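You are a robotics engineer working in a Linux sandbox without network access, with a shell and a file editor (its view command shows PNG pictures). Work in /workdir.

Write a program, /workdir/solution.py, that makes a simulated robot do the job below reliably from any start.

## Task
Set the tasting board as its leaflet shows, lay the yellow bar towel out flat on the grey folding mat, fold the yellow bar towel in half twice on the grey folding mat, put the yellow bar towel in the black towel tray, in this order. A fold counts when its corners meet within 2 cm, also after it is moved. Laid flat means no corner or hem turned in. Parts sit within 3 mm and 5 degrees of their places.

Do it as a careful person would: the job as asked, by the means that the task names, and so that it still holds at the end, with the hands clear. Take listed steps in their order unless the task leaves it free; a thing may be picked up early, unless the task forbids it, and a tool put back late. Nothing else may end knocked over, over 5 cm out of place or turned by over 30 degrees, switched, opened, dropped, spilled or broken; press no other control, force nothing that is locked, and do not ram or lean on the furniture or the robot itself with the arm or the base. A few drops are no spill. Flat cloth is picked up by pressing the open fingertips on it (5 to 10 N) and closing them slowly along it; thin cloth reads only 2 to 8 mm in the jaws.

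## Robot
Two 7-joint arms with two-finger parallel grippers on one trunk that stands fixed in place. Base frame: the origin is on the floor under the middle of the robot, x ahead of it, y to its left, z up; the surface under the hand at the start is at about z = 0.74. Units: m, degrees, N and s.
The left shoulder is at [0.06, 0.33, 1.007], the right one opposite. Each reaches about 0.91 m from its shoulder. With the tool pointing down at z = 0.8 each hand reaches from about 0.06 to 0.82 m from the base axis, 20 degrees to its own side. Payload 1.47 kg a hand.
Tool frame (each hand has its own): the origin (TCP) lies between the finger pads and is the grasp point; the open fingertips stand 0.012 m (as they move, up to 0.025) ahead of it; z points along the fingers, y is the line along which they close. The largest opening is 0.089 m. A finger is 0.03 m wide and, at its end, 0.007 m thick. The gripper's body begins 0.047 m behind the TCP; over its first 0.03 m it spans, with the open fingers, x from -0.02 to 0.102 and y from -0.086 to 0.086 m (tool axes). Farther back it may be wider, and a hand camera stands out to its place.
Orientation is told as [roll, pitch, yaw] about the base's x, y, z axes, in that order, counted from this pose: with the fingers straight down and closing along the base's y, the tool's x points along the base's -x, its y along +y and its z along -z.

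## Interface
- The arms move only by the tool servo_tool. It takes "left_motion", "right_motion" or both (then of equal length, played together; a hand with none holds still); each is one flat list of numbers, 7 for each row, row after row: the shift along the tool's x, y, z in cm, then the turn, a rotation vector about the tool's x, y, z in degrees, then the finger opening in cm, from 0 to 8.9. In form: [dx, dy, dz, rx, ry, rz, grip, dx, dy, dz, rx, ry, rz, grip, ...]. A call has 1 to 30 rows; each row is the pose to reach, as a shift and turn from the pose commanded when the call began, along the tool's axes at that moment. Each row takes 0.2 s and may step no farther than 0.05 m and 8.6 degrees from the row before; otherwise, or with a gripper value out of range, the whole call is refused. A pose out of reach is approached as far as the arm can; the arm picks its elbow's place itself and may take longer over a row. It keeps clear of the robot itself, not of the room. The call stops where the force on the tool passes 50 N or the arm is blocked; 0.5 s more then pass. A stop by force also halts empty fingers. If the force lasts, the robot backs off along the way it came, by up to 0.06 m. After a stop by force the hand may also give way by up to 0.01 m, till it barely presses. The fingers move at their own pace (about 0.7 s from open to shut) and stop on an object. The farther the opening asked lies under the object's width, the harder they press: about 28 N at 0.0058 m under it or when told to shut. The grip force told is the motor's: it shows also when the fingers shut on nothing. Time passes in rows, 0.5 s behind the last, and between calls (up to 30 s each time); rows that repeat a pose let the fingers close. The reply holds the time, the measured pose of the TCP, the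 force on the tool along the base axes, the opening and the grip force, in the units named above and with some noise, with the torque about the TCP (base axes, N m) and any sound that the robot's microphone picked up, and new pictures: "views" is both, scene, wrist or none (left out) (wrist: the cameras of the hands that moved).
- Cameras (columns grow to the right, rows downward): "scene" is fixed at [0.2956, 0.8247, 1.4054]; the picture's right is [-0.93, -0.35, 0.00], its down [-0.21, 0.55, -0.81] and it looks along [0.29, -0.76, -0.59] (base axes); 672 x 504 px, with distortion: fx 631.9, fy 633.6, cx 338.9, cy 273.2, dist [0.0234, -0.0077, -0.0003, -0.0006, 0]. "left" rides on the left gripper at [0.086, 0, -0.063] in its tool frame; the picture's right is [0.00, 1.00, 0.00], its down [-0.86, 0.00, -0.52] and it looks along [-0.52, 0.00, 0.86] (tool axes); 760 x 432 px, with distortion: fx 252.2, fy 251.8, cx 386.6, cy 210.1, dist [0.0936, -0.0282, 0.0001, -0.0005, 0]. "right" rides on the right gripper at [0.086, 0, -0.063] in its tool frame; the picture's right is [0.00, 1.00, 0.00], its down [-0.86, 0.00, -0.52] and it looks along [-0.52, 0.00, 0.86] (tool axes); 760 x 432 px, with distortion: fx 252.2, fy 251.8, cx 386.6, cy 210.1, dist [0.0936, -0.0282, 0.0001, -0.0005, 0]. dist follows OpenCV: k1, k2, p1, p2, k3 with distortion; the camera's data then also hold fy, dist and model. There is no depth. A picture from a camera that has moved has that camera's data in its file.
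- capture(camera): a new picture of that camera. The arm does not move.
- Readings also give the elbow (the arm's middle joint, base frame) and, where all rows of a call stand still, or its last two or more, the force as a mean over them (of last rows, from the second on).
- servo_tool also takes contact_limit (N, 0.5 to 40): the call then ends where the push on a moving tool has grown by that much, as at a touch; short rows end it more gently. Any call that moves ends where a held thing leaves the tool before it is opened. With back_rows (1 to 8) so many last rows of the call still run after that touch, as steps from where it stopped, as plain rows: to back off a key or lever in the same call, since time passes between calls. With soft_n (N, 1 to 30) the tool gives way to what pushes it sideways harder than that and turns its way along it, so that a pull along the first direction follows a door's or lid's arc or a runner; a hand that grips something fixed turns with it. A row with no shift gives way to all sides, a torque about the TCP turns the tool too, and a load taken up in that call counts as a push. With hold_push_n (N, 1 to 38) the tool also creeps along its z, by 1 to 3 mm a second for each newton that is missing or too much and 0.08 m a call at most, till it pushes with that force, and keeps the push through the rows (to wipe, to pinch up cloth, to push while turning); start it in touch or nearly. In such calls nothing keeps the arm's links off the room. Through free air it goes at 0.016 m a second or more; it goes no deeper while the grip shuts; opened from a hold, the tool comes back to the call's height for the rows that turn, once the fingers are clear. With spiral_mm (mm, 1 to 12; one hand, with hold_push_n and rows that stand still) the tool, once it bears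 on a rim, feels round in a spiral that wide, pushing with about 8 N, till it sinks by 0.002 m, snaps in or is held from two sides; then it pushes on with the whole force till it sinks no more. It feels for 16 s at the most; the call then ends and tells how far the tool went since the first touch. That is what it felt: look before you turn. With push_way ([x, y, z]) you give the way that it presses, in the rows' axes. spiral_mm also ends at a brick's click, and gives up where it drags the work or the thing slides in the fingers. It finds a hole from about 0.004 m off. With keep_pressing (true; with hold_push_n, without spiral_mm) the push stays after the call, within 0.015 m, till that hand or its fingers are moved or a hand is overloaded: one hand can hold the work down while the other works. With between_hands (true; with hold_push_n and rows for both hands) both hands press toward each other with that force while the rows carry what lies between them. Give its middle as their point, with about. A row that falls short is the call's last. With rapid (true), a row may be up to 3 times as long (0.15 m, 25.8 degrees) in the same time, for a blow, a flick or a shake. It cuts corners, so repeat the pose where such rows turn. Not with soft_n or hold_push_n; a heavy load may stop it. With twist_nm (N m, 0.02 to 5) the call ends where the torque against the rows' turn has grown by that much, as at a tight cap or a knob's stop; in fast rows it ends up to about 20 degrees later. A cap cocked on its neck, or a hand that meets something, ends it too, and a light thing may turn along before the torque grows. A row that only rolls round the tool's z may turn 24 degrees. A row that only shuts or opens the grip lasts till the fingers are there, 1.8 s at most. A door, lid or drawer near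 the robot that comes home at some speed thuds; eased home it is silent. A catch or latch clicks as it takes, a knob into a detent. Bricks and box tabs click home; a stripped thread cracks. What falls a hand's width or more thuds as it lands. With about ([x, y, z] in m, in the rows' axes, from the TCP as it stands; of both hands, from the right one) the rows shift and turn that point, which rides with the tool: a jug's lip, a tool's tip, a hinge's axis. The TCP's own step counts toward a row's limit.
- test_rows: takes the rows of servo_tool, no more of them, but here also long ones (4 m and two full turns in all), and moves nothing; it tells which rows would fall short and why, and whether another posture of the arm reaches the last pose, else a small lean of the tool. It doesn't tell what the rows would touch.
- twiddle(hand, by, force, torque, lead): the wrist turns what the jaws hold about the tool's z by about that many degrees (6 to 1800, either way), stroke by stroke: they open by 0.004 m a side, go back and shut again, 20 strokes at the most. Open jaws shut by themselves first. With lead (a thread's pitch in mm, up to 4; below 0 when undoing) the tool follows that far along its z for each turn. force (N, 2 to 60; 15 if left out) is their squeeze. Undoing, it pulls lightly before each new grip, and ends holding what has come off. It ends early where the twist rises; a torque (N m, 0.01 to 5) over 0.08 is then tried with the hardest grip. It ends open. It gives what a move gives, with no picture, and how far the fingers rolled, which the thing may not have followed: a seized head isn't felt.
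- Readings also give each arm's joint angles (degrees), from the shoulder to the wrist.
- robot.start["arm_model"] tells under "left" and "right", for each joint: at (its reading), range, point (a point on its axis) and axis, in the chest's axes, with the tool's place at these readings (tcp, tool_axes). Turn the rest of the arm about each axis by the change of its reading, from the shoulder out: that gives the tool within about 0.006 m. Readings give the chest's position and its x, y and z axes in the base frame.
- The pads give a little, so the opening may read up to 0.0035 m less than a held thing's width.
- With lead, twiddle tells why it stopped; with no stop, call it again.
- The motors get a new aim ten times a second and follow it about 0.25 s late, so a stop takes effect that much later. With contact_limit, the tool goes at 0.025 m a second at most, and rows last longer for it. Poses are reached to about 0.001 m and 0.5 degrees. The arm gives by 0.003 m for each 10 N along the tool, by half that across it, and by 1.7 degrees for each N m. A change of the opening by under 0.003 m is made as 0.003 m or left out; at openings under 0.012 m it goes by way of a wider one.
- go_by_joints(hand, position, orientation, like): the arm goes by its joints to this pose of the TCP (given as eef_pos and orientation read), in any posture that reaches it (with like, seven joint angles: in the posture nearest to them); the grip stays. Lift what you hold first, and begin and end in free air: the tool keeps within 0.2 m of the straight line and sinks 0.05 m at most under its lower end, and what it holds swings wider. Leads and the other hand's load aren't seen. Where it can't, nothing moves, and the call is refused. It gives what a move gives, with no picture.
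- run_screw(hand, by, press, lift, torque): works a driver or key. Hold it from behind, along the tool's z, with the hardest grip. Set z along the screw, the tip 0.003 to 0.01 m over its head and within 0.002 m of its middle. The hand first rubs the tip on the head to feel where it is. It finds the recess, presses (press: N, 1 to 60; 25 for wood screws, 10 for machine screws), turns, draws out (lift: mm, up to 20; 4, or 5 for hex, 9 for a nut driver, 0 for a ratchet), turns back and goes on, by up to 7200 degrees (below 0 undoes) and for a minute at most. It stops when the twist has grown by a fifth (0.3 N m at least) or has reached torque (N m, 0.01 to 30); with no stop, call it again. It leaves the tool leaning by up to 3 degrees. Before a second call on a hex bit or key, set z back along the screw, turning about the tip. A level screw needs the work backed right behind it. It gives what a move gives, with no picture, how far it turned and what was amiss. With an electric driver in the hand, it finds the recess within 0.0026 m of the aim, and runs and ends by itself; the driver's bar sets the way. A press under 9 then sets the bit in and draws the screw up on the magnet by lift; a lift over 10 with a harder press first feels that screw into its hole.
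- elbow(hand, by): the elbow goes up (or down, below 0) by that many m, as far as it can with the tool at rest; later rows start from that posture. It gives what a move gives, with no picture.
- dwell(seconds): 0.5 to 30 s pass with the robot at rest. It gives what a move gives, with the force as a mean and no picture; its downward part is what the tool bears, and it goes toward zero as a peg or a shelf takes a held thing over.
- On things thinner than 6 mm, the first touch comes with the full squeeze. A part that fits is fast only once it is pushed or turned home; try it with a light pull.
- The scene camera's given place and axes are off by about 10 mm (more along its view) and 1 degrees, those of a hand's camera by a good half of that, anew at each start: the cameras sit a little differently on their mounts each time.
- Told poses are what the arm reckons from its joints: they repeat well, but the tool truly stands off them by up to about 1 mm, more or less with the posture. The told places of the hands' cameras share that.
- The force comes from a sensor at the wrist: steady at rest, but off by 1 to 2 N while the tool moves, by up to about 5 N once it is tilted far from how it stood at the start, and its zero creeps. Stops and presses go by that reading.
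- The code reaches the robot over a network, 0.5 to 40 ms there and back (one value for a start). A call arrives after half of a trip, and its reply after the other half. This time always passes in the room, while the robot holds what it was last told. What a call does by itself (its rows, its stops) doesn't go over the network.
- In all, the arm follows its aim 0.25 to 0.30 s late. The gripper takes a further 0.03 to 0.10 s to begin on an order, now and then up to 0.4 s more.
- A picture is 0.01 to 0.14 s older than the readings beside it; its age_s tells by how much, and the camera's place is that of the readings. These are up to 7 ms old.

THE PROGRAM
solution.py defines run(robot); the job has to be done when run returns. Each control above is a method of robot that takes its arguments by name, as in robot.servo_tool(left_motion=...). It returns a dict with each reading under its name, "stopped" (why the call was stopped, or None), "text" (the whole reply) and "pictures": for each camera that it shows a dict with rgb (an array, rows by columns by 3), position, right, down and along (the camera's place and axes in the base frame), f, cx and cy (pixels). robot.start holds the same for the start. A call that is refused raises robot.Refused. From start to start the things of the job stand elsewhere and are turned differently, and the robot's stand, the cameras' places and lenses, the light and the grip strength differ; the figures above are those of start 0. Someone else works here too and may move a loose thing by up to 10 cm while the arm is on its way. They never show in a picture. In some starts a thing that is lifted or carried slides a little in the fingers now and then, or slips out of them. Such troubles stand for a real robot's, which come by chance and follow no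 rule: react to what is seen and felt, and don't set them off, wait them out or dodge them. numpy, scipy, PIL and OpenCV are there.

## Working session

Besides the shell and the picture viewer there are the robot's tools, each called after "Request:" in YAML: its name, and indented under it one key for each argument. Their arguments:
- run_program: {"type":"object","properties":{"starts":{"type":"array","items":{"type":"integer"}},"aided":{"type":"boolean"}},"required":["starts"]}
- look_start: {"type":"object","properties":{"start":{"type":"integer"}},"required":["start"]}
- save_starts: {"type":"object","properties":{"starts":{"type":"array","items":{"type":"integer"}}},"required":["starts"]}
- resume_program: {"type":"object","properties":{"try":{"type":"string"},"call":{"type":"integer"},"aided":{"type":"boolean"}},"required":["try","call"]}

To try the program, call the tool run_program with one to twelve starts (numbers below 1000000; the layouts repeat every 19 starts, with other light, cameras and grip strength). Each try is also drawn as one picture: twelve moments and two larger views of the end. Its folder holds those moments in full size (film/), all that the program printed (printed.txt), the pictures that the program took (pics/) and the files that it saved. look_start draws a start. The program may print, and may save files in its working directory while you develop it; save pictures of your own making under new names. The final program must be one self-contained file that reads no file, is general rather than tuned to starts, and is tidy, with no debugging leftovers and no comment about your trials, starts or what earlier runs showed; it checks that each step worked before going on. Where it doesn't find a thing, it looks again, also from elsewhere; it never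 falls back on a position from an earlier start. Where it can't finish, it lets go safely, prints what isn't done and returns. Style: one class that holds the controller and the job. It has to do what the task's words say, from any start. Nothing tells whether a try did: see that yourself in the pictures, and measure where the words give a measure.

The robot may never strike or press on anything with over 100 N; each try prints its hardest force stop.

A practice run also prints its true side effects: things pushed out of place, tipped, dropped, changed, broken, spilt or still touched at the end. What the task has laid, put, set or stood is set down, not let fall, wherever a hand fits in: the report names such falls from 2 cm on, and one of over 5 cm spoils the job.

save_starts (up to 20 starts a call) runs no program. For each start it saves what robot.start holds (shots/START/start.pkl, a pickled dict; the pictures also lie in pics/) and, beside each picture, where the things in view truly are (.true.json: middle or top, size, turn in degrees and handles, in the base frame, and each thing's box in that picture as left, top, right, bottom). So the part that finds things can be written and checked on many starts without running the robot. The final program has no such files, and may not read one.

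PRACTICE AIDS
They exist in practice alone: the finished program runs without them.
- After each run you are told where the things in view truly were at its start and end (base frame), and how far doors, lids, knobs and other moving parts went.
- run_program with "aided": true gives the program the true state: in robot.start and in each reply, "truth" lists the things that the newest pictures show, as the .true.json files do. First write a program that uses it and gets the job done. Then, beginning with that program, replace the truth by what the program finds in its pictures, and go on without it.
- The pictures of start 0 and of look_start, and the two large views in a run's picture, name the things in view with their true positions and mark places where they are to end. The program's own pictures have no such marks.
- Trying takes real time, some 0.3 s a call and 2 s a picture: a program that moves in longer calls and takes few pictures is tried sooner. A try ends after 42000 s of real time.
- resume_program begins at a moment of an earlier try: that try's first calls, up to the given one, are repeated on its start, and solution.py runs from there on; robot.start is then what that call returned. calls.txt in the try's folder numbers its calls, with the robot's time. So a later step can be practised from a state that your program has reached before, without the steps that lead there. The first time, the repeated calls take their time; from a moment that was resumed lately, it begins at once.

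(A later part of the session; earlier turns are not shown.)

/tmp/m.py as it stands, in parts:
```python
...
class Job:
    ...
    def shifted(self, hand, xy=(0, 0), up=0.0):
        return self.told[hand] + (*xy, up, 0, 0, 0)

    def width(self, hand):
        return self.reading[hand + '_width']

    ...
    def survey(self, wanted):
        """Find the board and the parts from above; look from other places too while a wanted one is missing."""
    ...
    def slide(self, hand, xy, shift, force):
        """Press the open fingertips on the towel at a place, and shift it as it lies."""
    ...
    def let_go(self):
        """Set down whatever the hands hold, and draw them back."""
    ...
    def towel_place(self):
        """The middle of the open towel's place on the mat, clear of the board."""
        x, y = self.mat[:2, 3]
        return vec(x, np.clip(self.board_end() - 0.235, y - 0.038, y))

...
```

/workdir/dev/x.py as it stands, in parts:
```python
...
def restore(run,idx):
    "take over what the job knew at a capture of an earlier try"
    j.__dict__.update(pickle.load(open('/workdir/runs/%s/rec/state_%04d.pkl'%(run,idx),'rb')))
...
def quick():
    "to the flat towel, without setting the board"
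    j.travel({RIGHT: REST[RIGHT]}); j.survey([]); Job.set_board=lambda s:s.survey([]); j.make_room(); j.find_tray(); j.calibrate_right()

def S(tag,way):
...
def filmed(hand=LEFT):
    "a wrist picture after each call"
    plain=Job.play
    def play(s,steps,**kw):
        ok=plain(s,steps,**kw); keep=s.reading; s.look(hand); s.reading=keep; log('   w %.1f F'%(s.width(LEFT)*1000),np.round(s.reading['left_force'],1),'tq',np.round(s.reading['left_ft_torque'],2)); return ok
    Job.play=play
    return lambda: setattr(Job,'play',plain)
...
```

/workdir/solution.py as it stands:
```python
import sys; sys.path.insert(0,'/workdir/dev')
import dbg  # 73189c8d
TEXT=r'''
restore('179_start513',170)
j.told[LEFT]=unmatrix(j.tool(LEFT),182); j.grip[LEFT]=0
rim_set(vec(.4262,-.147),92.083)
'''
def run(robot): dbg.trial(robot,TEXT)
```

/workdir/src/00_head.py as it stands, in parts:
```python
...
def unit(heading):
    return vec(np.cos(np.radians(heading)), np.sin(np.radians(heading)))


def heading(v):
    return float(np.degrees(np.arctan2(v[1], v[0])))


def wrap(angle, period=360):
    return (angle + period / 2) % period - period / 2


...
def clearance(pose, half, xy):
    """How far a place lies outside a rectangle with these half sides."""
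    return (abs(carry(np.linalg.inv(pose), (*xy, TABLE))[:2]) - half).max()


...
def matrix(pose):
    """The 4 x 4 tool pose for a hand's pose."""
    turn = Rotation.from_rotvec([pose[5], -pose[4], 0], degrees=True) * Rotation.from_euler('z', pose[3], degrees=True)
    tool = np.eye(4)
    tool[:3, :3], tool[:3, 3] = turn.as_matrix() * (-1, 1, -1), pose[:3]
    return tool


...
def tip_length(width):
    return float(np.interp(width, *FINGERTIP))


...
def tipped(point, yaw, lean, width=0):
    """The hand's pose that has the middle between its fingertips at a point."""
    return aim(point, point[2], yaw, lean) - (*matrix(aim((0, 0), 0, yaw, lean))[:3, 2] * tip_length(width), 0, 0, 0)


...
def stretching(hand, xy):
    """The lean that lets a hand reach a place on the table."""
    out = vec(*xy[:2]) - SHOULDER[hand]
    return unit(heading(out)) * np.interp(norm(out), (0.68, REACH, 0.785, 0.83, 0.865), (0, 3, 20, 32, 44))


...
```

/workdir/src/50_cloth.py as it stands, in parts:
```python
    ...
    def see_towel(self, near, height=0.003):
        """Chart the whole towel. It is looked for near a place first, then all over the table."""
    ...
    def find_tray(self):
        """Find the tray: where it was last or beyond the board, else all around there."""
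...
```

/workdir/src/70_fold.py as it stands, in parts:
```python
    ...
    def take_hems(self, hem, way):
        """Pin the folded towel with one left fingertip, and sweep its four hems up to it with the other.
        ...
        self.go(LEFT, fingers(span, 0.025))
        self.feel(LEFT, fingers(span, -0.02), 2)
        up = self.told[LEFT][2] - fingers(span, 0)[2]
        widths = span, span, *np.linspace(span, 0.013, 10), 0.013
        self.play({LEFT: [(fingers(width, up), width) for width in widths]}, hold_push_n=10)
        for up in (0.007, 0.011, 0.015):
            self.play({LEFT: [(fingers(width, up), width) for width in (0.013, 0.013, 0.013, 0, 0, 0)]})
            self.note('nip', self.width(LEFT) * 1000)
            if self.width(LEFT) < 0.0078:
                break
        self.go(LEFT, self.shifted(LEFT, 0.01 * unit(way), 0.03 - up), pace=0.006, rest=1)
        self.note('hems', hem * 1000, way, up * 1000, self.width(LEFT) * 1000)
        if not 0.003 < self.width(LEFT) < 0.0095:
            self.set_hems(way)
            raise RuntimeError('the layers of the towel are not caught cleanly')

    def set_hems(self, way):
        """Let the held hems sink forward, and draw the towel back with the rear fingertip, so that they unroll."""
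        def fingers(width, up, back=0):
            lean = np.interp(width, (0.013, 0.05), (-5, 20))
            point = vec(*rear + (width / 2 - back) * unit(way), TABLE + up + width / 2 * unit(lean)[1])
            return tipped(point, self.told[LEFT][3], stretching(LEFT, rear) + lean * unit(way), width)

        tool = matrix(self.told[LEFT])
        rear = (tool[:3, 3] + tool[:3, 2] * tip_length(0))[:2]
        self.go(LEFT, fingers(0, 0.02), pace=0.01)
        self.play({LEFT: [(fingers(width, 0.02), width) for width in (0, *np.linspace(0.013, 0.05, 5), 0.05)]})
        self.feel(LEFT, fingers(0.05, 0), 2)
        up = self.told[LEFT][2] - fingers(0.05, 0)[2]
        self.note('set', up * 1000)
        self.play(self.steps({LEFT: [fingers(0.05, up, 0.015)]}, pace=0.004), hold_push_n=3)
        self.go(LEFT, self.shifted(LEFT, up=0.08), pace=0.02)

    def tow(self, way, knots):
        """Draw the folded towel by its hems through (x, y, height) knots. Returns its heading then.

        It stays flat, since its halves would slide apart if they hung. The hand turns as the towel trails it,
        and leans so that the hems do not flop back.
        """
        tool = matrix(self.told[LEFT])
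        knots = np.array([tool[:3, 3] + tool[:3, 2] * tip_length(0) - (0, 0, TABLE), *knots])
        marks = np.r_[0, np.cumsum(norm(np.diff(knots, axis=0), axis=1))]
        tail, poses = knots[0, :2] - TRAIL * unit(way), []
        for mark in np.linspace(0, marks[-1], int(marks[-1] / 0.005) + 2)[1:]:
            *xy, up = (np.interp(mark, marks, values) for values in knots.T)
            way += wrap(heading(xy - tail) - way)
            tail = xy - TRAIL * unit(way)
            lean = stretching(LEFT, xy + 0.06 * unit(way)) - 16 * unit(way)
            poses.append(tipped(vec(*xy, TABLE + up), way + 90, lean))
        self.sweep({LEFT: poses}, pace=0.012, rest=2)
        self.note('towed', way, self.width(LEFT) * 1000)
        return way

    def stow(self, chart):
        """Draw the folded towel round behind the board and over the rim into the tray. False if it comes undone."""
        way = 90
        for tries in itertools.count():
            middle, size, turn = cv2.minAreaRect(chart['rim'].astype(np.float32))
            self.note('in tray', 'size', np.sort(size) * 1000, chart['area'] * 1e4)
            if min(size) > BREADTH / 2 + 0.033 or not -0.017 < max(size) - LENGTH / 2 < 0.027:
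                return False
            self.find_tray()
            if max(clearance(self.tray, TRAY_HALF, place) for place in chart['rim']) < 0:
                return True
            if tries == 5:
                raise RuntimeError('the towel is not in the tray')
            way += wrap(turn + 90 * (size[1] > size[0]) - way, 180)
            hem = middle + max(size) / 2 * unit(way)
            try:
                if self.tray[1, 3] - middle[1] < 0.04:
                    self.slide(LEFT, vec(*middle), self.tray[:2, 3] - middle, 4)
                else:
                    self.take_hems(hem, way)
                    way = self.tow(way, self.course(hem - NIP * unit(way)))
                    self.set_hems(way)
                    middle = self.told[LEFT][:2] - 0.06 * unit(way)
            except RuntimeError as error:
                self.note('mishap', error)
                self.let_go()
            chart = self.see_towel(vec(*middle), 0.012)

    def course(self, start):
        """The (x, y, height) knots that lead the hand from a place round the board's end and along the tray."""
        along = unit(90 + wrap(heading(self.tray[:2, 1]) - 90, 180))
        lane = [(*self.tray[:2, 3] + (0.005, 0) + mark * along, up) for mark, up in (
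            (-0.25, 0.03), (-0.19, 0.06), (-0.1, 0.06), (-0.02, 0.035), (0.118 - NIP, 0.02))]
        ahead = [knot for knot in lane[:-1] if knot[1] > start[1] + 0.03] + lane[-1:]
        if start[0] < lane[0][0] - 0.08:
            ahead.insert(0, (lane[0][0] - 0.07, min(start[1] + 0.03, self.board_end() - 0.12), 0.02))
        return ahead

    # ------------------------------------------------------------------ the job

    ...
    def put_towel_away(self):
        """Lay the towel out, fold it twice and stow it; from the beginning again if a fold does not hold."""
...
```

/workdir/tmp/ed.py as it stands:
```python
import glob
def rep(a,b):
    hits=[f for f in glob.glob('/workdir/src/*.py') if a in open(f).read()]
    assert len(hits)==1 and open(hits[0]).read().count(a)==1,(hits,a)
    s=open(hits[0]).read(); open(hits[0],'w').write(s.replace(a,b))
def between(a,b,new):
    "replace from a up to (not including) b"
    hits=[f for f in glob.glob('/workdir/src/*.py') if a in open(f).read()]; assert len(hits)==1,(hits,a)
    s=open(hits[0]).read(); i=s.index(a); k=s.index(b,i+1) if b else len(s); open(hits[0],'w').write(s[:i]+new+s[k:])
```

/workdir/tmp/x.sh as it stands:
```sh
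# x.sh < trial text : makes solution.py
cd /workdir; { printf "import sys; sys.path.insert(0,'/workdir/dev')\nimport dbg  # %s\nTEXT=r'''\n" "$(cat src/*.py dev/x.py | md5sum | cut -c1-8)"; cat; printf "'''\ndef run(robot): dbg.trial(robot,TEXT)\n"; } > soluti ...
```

```bash
cd /workdir && cp -r src src_bak_181 && cd tmp && python - <<'E'
from ed import *
between("    def set_hems(self, way):","    def tow(",'''    def set_hems(self, way, up):
        """Open the left hand at a height, leaning it so that the held hems sink forward."""
        def fingers(width):
            lean = np.interp(width, (0.013, 0.05), (-5, 20))
            point = vec(*rear + width / 2 * unit(way), TABLE + up + width / 2 * unit(lean)[1])
            return tipped(point, self.told[LEFT][3], stretching(LEFT, rear) + lean * unit(way), width)

        tool = matrix(self.told[LEFT])
        rear = (tool[:3, 3] + tool[:3, 2] * tip_length(0))[:2]
        self.go(LEFT, fingers(0), pace=0.01)
        self.play({LEFT: [(fingers(width), width) for width in (0, *np.linspace(0.013, 0.05, 5), 0.05)]})
        self.go(LEFT, self.shifted(LEFT, up=0.06), pace=0.02)

''')
rep('''            self.set_hems(way)
            raise RuntimeError('the layers''','''            self.set_hems(way, 0.02)
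            self.slide(LEFT, hem - 0.08 * unit(way), -0.025 * unit(way), 4)
            raise RuntimeError('the layers''')
between("    def stow(self, chart):","        ahead = [knot",'''    def stow(self, chart):
        """Draw the folded towel round behind the board and over the rim into the tray. False if it comes undone.

        The hems are laid over the far rim and drawn back, so that it combs them out flat.
        """
        way = 90
        for tries in itertools.count():
            middle, size, turn = cv2.minAreaRect(chart['rim'].astype(np.float32))
            self.note('in tray', 'size', np.sort(size) * 1000, chart['area'] * 1e4)
            self.find_tray()
            inside = max(clearance(self.tray, TRAY_HALF, place) for place in chart['rim']) < -0.005
            draped = not inside and self.tray[1, 3] - middle[1] < 0.04
            if min(size) > BREADTH / 2 + 0.033 or not -0.027 < LENGTH / 2 - max(size) < (0.04 if draped else 0.017):
                return False
            if inside:
                return True
            if tries == 7:
                raise RuntimeError('the towel is not in the tray')
            way += wrap(turn + 90 * (size[1] > size[0]) - way, 180)
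            hem = middle + max(size) / 2 * unit(way)
            try:
                if draped:
                    self.slide(LEFT, vec(*middle), self.tray[:2, 3] - middle, 4)
                else:
                    self.take_hems(hem, way)
                    way = self.tow(way, self.course(hem - NIP * unit(way)))
                    self.set_hems(way, 0.042)
                    middle = self.told[LEFT][:2] - 0.06 * unit(way)
            except RuntimeError as error:
                self.note('mishap', error)
                self.let_go()
            chart = self.see_towel(vec(*middle), 0.012)

    def course(self, start):
        """The (x, y, height) knots that lead the hand from a place round the board's end and along the tray."""
        along = unit(90 + wrap(heading(self.tray[:2, 1]) - 90, 180))
        lane = [(*self.tray[:2, 3] + (0.005, 0) + mark * along, up) for mark, up in (
            (-0.25, 0.03), (-0.19, 0.06), (-0.1, 0.06), (-0.02, 0.045), (0.12, 0.042))]
''')
E
cd ..; grep -n "nip\|in tray\|hems\|FOLD\| look " runs/179_start521/log.txt | tail -14 | cut -c1-220; grep -n "" runs/179_start521/calls.txt | tail -60 | cut -c1-100 | head -40; cat dev/dbg.py | head -70
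```

```text
60:#146 look left [[480,-430,744],[488,-422,751],[484,-17,751],[484,-15,744]] top 758 open 0.52 d 13 7 415 405 413 407
63:#163 look left [[470,-409,956],[483,-375,955],[487,-111,751],[487,-109,744]] top 963 open 0.35 d 36 7 367 333 362 339
65:#165 look left [[470,-409,956],[483,-375,955],[487,-111,751],[487,-109,744]] top 962 open 0.35 d 36 7 367 333 362 339
67:#176 look right [[484,-102,760],[483,-108,754],[488,-109,743],[487,-108,741]] top 768 open 0.26 d 8 2 20 12 18 13
68:  t404 FOLD [-3.84  -2.041  6.17  -3.936  2.444]
69:  t404 in tray size [143.875 212.732] 279.08
70:#180 look left [[484,-102,760],[483,-108,754],[488,-109,743],[487,-108,741]] top 768 open 0.26 d 8 2 20 12 18 13
71:#182 look left [[484,-102,760],[483,-108,754],[488,-109,743],[487,-108,741]] top 768 open 0.26 d 8 2 20 12 18 13
72:  t425 nip 10.8
73:  t426 nip 4.0
74:  t429 hems [ 428.055 -103.33 ] 92.386 11.0 4.0
77:#197 look left [[729,362,748],[727,358,748],[729,348,745],[721,343,745]] top 771 open 0.25 d 4 9 20 10 14 16
78:  t454 in tray size [143.934 212.186] 287.36
79:#199 look left [[729,362,748],[727,358,748],[729,348,745],[721,343,745]] top 771 open 0.25 d 4 9 20 10 14 16
141:141 310.3 s servo_tool
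142:142 312.5 s servo_tool
143:143 317.2 s servo_tool
144:144 317.2 s capture
145:145 323.6 s servo_tool
146:146 323.6 s capture
147:147 325.3 s servo_tool
148:148 327.5 s servo_tool
149:149 330.0 s servo_tool
150:150 331.0 s servo_tool
151:151 335.1 s servo_tool
152:152 340.7 s servo_tool
153:153 341.5 s elbow
154:154 343.5 s servo_tool
155:155 346.2 s servo_tool
156:156 348.4 s servo_tool
157:157 350.3 s servo_tool
158:158 352.2 s servo_tool
159:159 354.8 s servo_tool
160:160 360.0 s servo_tool
161:161 365.9 s servo_tool
162:162 370.3 s servo_tool
163:163 370.3 s capture
164:164 374.3 s servo_tool
165:165 374.3 s capture
166:166 379.1 s servo_tool
167:167 382.9 s go_by_joints
168:168 388.4 s servo_tool
169:169 391.0 s servo_tool
170:170 392.9 s servo_tool
171:171 395.2 s servo_tool
172:172 397.0 s servo_tool
173:173 399.5 s servo_tool
174:174 401.6 s go_by_joints
175:175 403.9 s servo_tool
176:176 403.9 s capture
177:177 407.2 s servo_tool
178:178 408.9 s go_by_joints
179:179 410.5 s go_by_joints
180:180 410.5 s capture
"Records every call so that a try can be replayed offline."
import pickle, numpy as np, os, glob, traceback, time
np.set_printoptions(precision=3,suppress=True,linewidth=220)
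def log(*a):
    with open('log.txt','a') as f: print(*[round(x,3) if isinstance(x,float) else x for x in a],file=f)
class Rec:
    def __init__(s,r):
        s.r=r; s.Refused=r.Refused; s.start=r.start; s.n=0; os.makedirs('rec',exist_ok=True); s.save('start',{},r.start)
    job=None
    def save(s,name,kw,out):
        pickle.dump((name,kw,dict(out)),open('rec/%04d_%s.pkl'%(s.n,name),'wb'))
        if s.job and name=='capture': pickle.dump({k:v for k,v in s.job.__dict__.items() if k not in('robot','reading')},open('rec/state_%04d.pkl'%s.n,'wb'))
        s.n+=1
    def __getattr__(s,name):
        def f(**kw):
            out=getattr(s.r,name)(**kw); s.save(name,kw,out)
            if name=='capture':
                t=[t for t in out.get('truth') or [] if 'towel' in t['name'] and 'own_corners' in t]
                if t:
                    c=np.array(t[0]['own_corners']); d=[np.linalg.norm(c[a]-c[b]) for a,b in ((0,1),(3,2),(0,3),(1,2),(0,2),(1,3))]
                    t=[str(np.round(c*1000).astype(int).tolist()).replace(' ',''),'top',int(t[0]['top_z']*1000),'open',t[0]['lies_open'],'d',*[int(x*1000) for x in d]]
                log('#%d look'%(s.n-1),kw['camera'],*t)
            elif name=='servo_tool':
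                ex=[l for l in out['text'].split('\n') if ':' not in l or len(l)>110]
                if ex and 'as much as was asked' not in ex[0] and 'contact_limit' not in kw: log('#%d !!'%(s.n-1),str(ex)[:300])
            elif name=='test_rows' and 'short' in out['text']: log('#%d test'%(s.n-1),out['text'].replace('\n',' ')[:400])
            return out
        return f
def launch(robot,step=None):
    src=''.join(open(f).read() for f in sorted(glob.glob('/workdir/src/*.py'))); open('main.py','w').write(src)
    g={}; exec(compile(src,'main.py','exec'),g); g['Job'].note=lambda s,*a:log('  t%.0f'%s.reading['time_s'],*a); g['print']=lambda *a:(log('PRINT',*a),print(*a))
    try:
        r=Rec(robot); j=r.job=g['Job'](r)
        if step: step(j,g)
        else: j.run()
    except Exception as e: log(traceback.format_exc()); print('EXC',repr(e)[:100])
def trial(robot,text):
    "Run the text with src and dev/x.py in its namespace; j is the job."
    def step(j,g):
        g.update(j=j,log=log); exec(compile(open('/workdir/dev/x.py').read(),'x.py','exec'),g); exec(compile(text,'trial','exec'),g)
    launch(robot,step)
```

```bash
cd /workdir/tmp && python - <<'E'
from ed import *
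rep('''            if self.width(LEFT) < 0.0078:
                break
''','''            wedged = self.width(LEFT) > 0.0095
            if wedged or self.width(LEFT) < 0.0078:
                break
''')
rep("        if not 0.003 < self.width(LEFT) < 0.0095:\n","        if wedged or self.width(LEFT) < 0.003:\n")
E
cd ..; sh tmp/x.sh <<'E'
restore('179_start521',176)
Job.set_board=lambda s:s.survey([])
chart=j.see_towel(vec(FOLD_X + 0.07, j.towel_place()[1]),.01); S('before',90)
plain=Job.take_hems
def th(s,*a):
    stop=filmed()
    try: plain(s,*a)
    finally: stop(); S('took',90)
Job.take_hems=th
log(j.stow(chart)); S('end',90)
E
```

```text
(no output)
```

Request:
resume_program:
  try: "179_start521"
  call: 176
  aided: true

```text
start 521: the program ran to its end; ended at 530 s after 87 calls; force stops 0; side effects: none; picture: runs/182_start521/film.png
truly, at the start (base frame, m): tasting board middle [0.465, 0.11, 0.752], turned 91.0 degrees; orange tasting cup middle [0.345, 0.154, 0.766], turned 91.0 degrees; orange name sign middle [0.254, 0.303, 0.78], turned 66.0 degrees; green tasting cup middle [0.35, 0.36, 0.766], turned 62.0 degrees; green name sign middle [0.287, 0.183, 0.78], turned -108.0 degrees; purple tasting cup middle [0.352, 0.242, 0.766], turned 69.0 degrees; purple name sign middle [0.3, 0.071, 0.78], turned -131.0 degrees; cocoa shaker middle [0.363, 0.087, 0.769], turned 92.0 degrees; yellow bar towel middle [0.706, -0.099, 0.744], its own corners [[0.659, 0.087, 0.741], [0.73, -0.049, 0.743], [0.726, -0.18, 0.743], [0.657, 0.02, 0.742]], 44% lying open; grey folding mat top [0.42, -0.2, 0.74], turned 90.0 degrees; black towel tray inside top [0.67, 0.255, 0.744], turned 90.0 degrees; black towel tray middle [0.67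, 0.255, 0.752], turned -90.0 degrees
truly, at the end (base frame, m): tasting board middle [0.469, 0.154, 0.752], turned 87.0 degrees; orange tasting cup middle [0.345, 0.154, 0.766], turned 91.0 degrees; orange name sign middle [0.254, 0.303, 0.78], turned 66.0 degrees; green tasting cup middle [0.35, 0.36, 0.766], turned 62.0 degrees; green name sign middle [0.287, 0.183, 0.78], turned -108.0 degrees; purple tasting cup middle [0.352, 0.242, 0.766], turned 69.0 degrees; purple name sign middle [0.3, 0.071, 0.78], turned -131.0 degrees; cocoa shaker middle [0.363, 0.087, 0.769], turned 92.0 degrees; yellow bar towel middle [0.667, 0.261, 0.75], its own corners [[0.726, 0.369, 0.747], [0.726, 0.361, 0.75], [0.728, 0.353, 0.745], [0.73, 0.349, 0.745]], 26% lying open; grey folding mat top [0.42, -0.2, 0.74], turned 90.0 degrees; black towel tray inside top [0.67, 0.255, 0.744], turned 90.0 degrees; orange t-shirt middle [0.41, -0.605, 0.749], its own corners (two of the hem, then the upper outer ends) [[0.438, -0.589, 0.748], [0.516, -0.511, 0.755], [0.49, -0.829, 0.741], [0.511, -0.538, 0.748]], the middle of its top edge [0.534, -0.574, 0.742], 46% lying open; black towel tray middle [0.67, 0.255, 0.752], turned -90.0 degrees
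```

```bash
cd /workdir && cut -c1-200 runs/182_start521/log.txt
```

```text
#2 look right [[484,-102,760],[483,-108,754],[488,-109,743],[487,-108,741]] top 768 open 0.26 d 8 2 20 12 18 13
#3 S before [ 486 -107  750] al [ 5 -1 -2 -1] lat [ 2  3 -2 -1] z [20 14  3  1] max 20 w 88.8 88.8 F [-0.1 -0.2 -0.1] tray [0, 0]
  t405 in tray size [143.69  211.279] 277.32
#7 look left [[484,-102,760],[483,-108,754],[488,-109,743],[487,-108,741]] top 768 open 0.26 d 8 2 20 12 18 13
#9 look left [[484,-102,760],[483,-108,754],[488,-109,743],[487,-108,741]] top 768 open 0.26 d 8 2 20 12 18 13
   w 54.8 F [-0.3 -0.2 -0.3] tq [ 0.02 -0.03  0.01]
#10 look left [[484,-102,760],[483,-108,754],[488,-109,743],[487,-108,741]] top 768 open 0.26 d 8 2 20 12 18 13
#12 look left [[484,-102,760],[483,-108,754],[488,-109,743],[487,-108,741]] top 768 open 0.26 d 8 2 20 12 18 13
   w 54.8 F [-0.4 -0.4 -0.4] tq [ 0.07 -0.05  0.02]
#14 look left [[484,-103,762],[483,-109,754],[488,-110,743],[488,-108,741]] top 768 open 0.25 d 10 2 21 12 20 13
   w 54.8 F [-0.4 -0.5  0.4] tq [ 0.05 -0.07  0.04]
#16 look left [[485,-131,785],[480,-124,774],[484,-122,760],[481,-119,750]] top 787 open 0.23 d 13 10 37 14 26 24
   w 13.6 F [-0.5  2.5  9.2] tq [ 0.19  0.13 -0.02]
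#18 look left [[480,-142,792],[473,-122,771],[480,-126,762],[478,-124,751]] top 792 open 0.23 d 29 11 44 12 34 20
   w 10.4 F [-0.3 -0.4  0.7] tq [ 0.07 -0.04  0.04]
  t426 nip 10.4
#20 look left [[481,-126,811],[471,-110,789],[478,-114,780],[476,-114,769]] top 812 open 0.23 d 28 11 43 12 33 21
   w 10.0 F [-0.4 -0.4 -0.4] tq [ 0.05 -0.06  0.03]
  t429 hems [ 427.711 -103.359] 92.49 7.0 10.0
#22 look left [[481,-141,804],[471,-116,787],[478,-117,777],[476,-115,766]] top 804 open 0.23 d 31 11 46 12 36 21
   w 10.0 F [-0.5 -0.6 -0.2] tq [ 0.09 -0.07  0.02]
#24 look left [[479,-87,749],[476,-91,750],[481,-96,742],[481,-97,741]] top 770 open 0.25 d 5 1 12 10 11 11
   w 50.0 F [-0.5 -0.5  0.1] tq [ 0.07 -0.05 -0.01]
#26 look left [[479,-87,749],[476,-91,750],[481,-96,742],[481,-97,741]] top 770 open 0.25 d 5 1 12 10 11 11
   w 50.0 F [-0.3 -0.1  0.1] tq [ 0.03 -0.03  0.  ]
#28 look left [[479,-87,749],[476,-91,750],[481,-96,742],[481,-97,741]] top 770 open 0.25 d 5 1 12 10 11 11
   w 50.0 F [-0.3 -0.3  0.1] tq [ 0.05 -0.02  0.  ]
#30 look left [[479,-87,749],[476,-91,750],[481,-96,742],[481,-97,741]] top 770 open 0.25 d 5 1 12 10 11 11
   w 60.0 F [-0.3 -0.3  0. ] tq [ 0.04 -0.03  0.01]
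#32 look left [[479,-87,749],[476,-91,750],[481,-96,742],[481,-97,741]] top 770 open 0.25 d 5 1 12 10 11 11
   w 60.0 F [-0.1 -0.4  0. ] tq [0.07 0.   0.02]
#34 look left [[480,-87,748],[477,-91,749],[481,-96,742],[481,-97,741]] top 770 open 0.25 d 5 1 12 9 10 10
   w 60.0 F [-0.1 -1.   1.2] tq [ 0.11 -0.04  0.01]
#36 look left [[484,-111,748],[480,-114,748],[486,-120,742],[485,-121,741]] top 770 open 0.26 d 5 1 12 10 10 11
   w 60.4 F [-0.8  0.9  4.4] tq [ 0.11 -0.1   0.02]
#38 look left [[484,-111,747],[480,-114,748],[486,-120,742],[485,-121,741]] top 770 open 0.26 d 5 1 11 10 10 11
   w 60.0 F [-0.4 -0.5 -0.2] tq [ 0.09 -0.04  0.01]
#39 S took [ 484 -116  744] al [ 5  2 -4 -5] lat [ 0  4 -2 -1] z [7 8 2 1] max 11 w 60.0 54.8 F [-0.4 -0.5 -0.2] tray [0, 0]
  t448 mishap the layers of the towel are not caught cleanly
#43 look right [[484,-111,747],[480,-114,748],[486,-120,742],[485,-121,741]] top 770 open 0.26 d 5 1 11 10 10 11
  t458 in tray size [142.295 209.819] 276.88
#46 look left [[484,-111,747],[480,-114,748],[486,-120,742],[485,-121,741]] top 770 open 0.26 d 5 1 11 10 10 11
#48 look left [[484,-111,747],[480,-114,748],[486,-120,742],[485,-121,741]] top 770 open 0.26 d 5 1 11 10 10 11
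   w 54.8 F [-0.3 -0.5  0. ] tq [ 0.08 -0.02  0.02]
#49 look left [[484,-111,747],[480,-114,748],[486,-120,742],[485,-121,741]] top 770 open 0.26 d 5 1 11 10 10 11
#51 look left [[484,-111,747],[480,-114,748],[486,-120,742],[485,-121,741]] top 770 open 0.26 d 5 1 11 10 10 11
   w 54.8 F [-0.4 -0.4 -0.3] tq [ 0.06 -0.04  0.02]
#53 look left [[484,-111,747],[481,-115,748],[486,-121,742],[486,-121,741]] top 770 open 0.26 d 5 1 11 9 11 10
   w 54.8 F [-0.3 -1.1  0.5] tq [ 0.13 -0.04  0.01]
#55 look left [[487,-130,766],[480,-127,759],[485,-130,751],[481,-130,744]] top 774 open 0.24 d 10 8 22 9 15 15
   w 13.2 F [-1.1  4.9 10.1] tq [ 0.26  0.15 -0.05]
#57 look left [[486,-139,764],[476,-132,754],[483,-138,747],[477,-136,741]] top 775 open 0.23 d 15 8 24 11 17 13
   w 8.4 F [ 0.  -0.6 -0.2] tq [ 0.05 -0.03  0.02]
  t476 nip 8.4
#59 look left [[486,-132,771],[479,-133,760],[483,-137,753],[479,-136,748]] top 782 open 0.23 d 13 6 24 9 18 12
   w 8.0 F [-0.2 -0.6 -0.6] tq [ 0.08 -0.01  0.03]
  t478 nip 8.0
#61 look left [[484,-129,771],[478,-132,761],[480,-134,753],[476,-135,748]] top 785 open 0.23 d 12 6 25 8 19 13
   w 8.4 F [-0.3 -0.8 -0.7] tq [ 0.08 -0.03  0.04]
  t480 nip 8.4
#63 look left [[484,-119,785],[479,-123,776],[480,-125,769],[477,-126,763]] top 800 open 0.23 d 11 6 24 7 17 13
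   w 8.4 F [-0.4 -0.9 -0.7] tq [ 0.08 -0.06  0.04]
  t482 hems [ 422.389 -118.562] 95.641 15.0 8.4
#64 S took [ 480 -123  773] al [ 4  0 -2 -3] lat [-4  2  0  3] z [45 36 29 23] max 24 w 8.4 54.8 F [-0.4 -0.9 -0.7] tray [0, 0]
  t497 towed 89.628 7.2
#72 look left [[734,415,773],[731,405,781],[733,397,773],[734,391,771]] top 788 open 0.24 d 13 6 24 11 18 17
  t506 in tray size [147.947 198.203] 270.04
#75 look left [[734,415,773],[731,405,781],[733,397,773],[734,391,771]] top 788 open 0.24 d 13 6 24 11 18 17
#84 look left [[726,369,747],[726,361,750],[728,353,745],[730,349,745]] top 775 open 0.26 d 8 4 20 9 16 13
  t528 in tray size [148. 212.] 287.92
#86 look left [[726,369,747],[726,361,750],[728,353,745],[730,349,745]] top 775 open 0.26 d 8 4 20 9 16 13
True
#87 S end [727 358 747] al [11  3 -5 -9] lat [ 1  1 -1 -3] z [ 7 10  5  5] max 20 w 88.8 88.8 F [-0.3 -0.8 -0.1] tray [0.67, 0.255]
```

```bash
cd /workdir; cat >> dev/x.py <<'E'
def staged():
    "log the corners after each stage of stowing"
    for name in ('take_hems','tow','set_hems'):
        def f(s,*a,plain=getattr(Job,name),name=name):
            try: return plain(s,*a)
            finally: S(name,90)
        setattr(Job,name,f)
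E
sh tmp/x.sh <<'E'
quick(); staged()
j.put_towel_away(); S('end',90)
E
```

```text
(no output)
```

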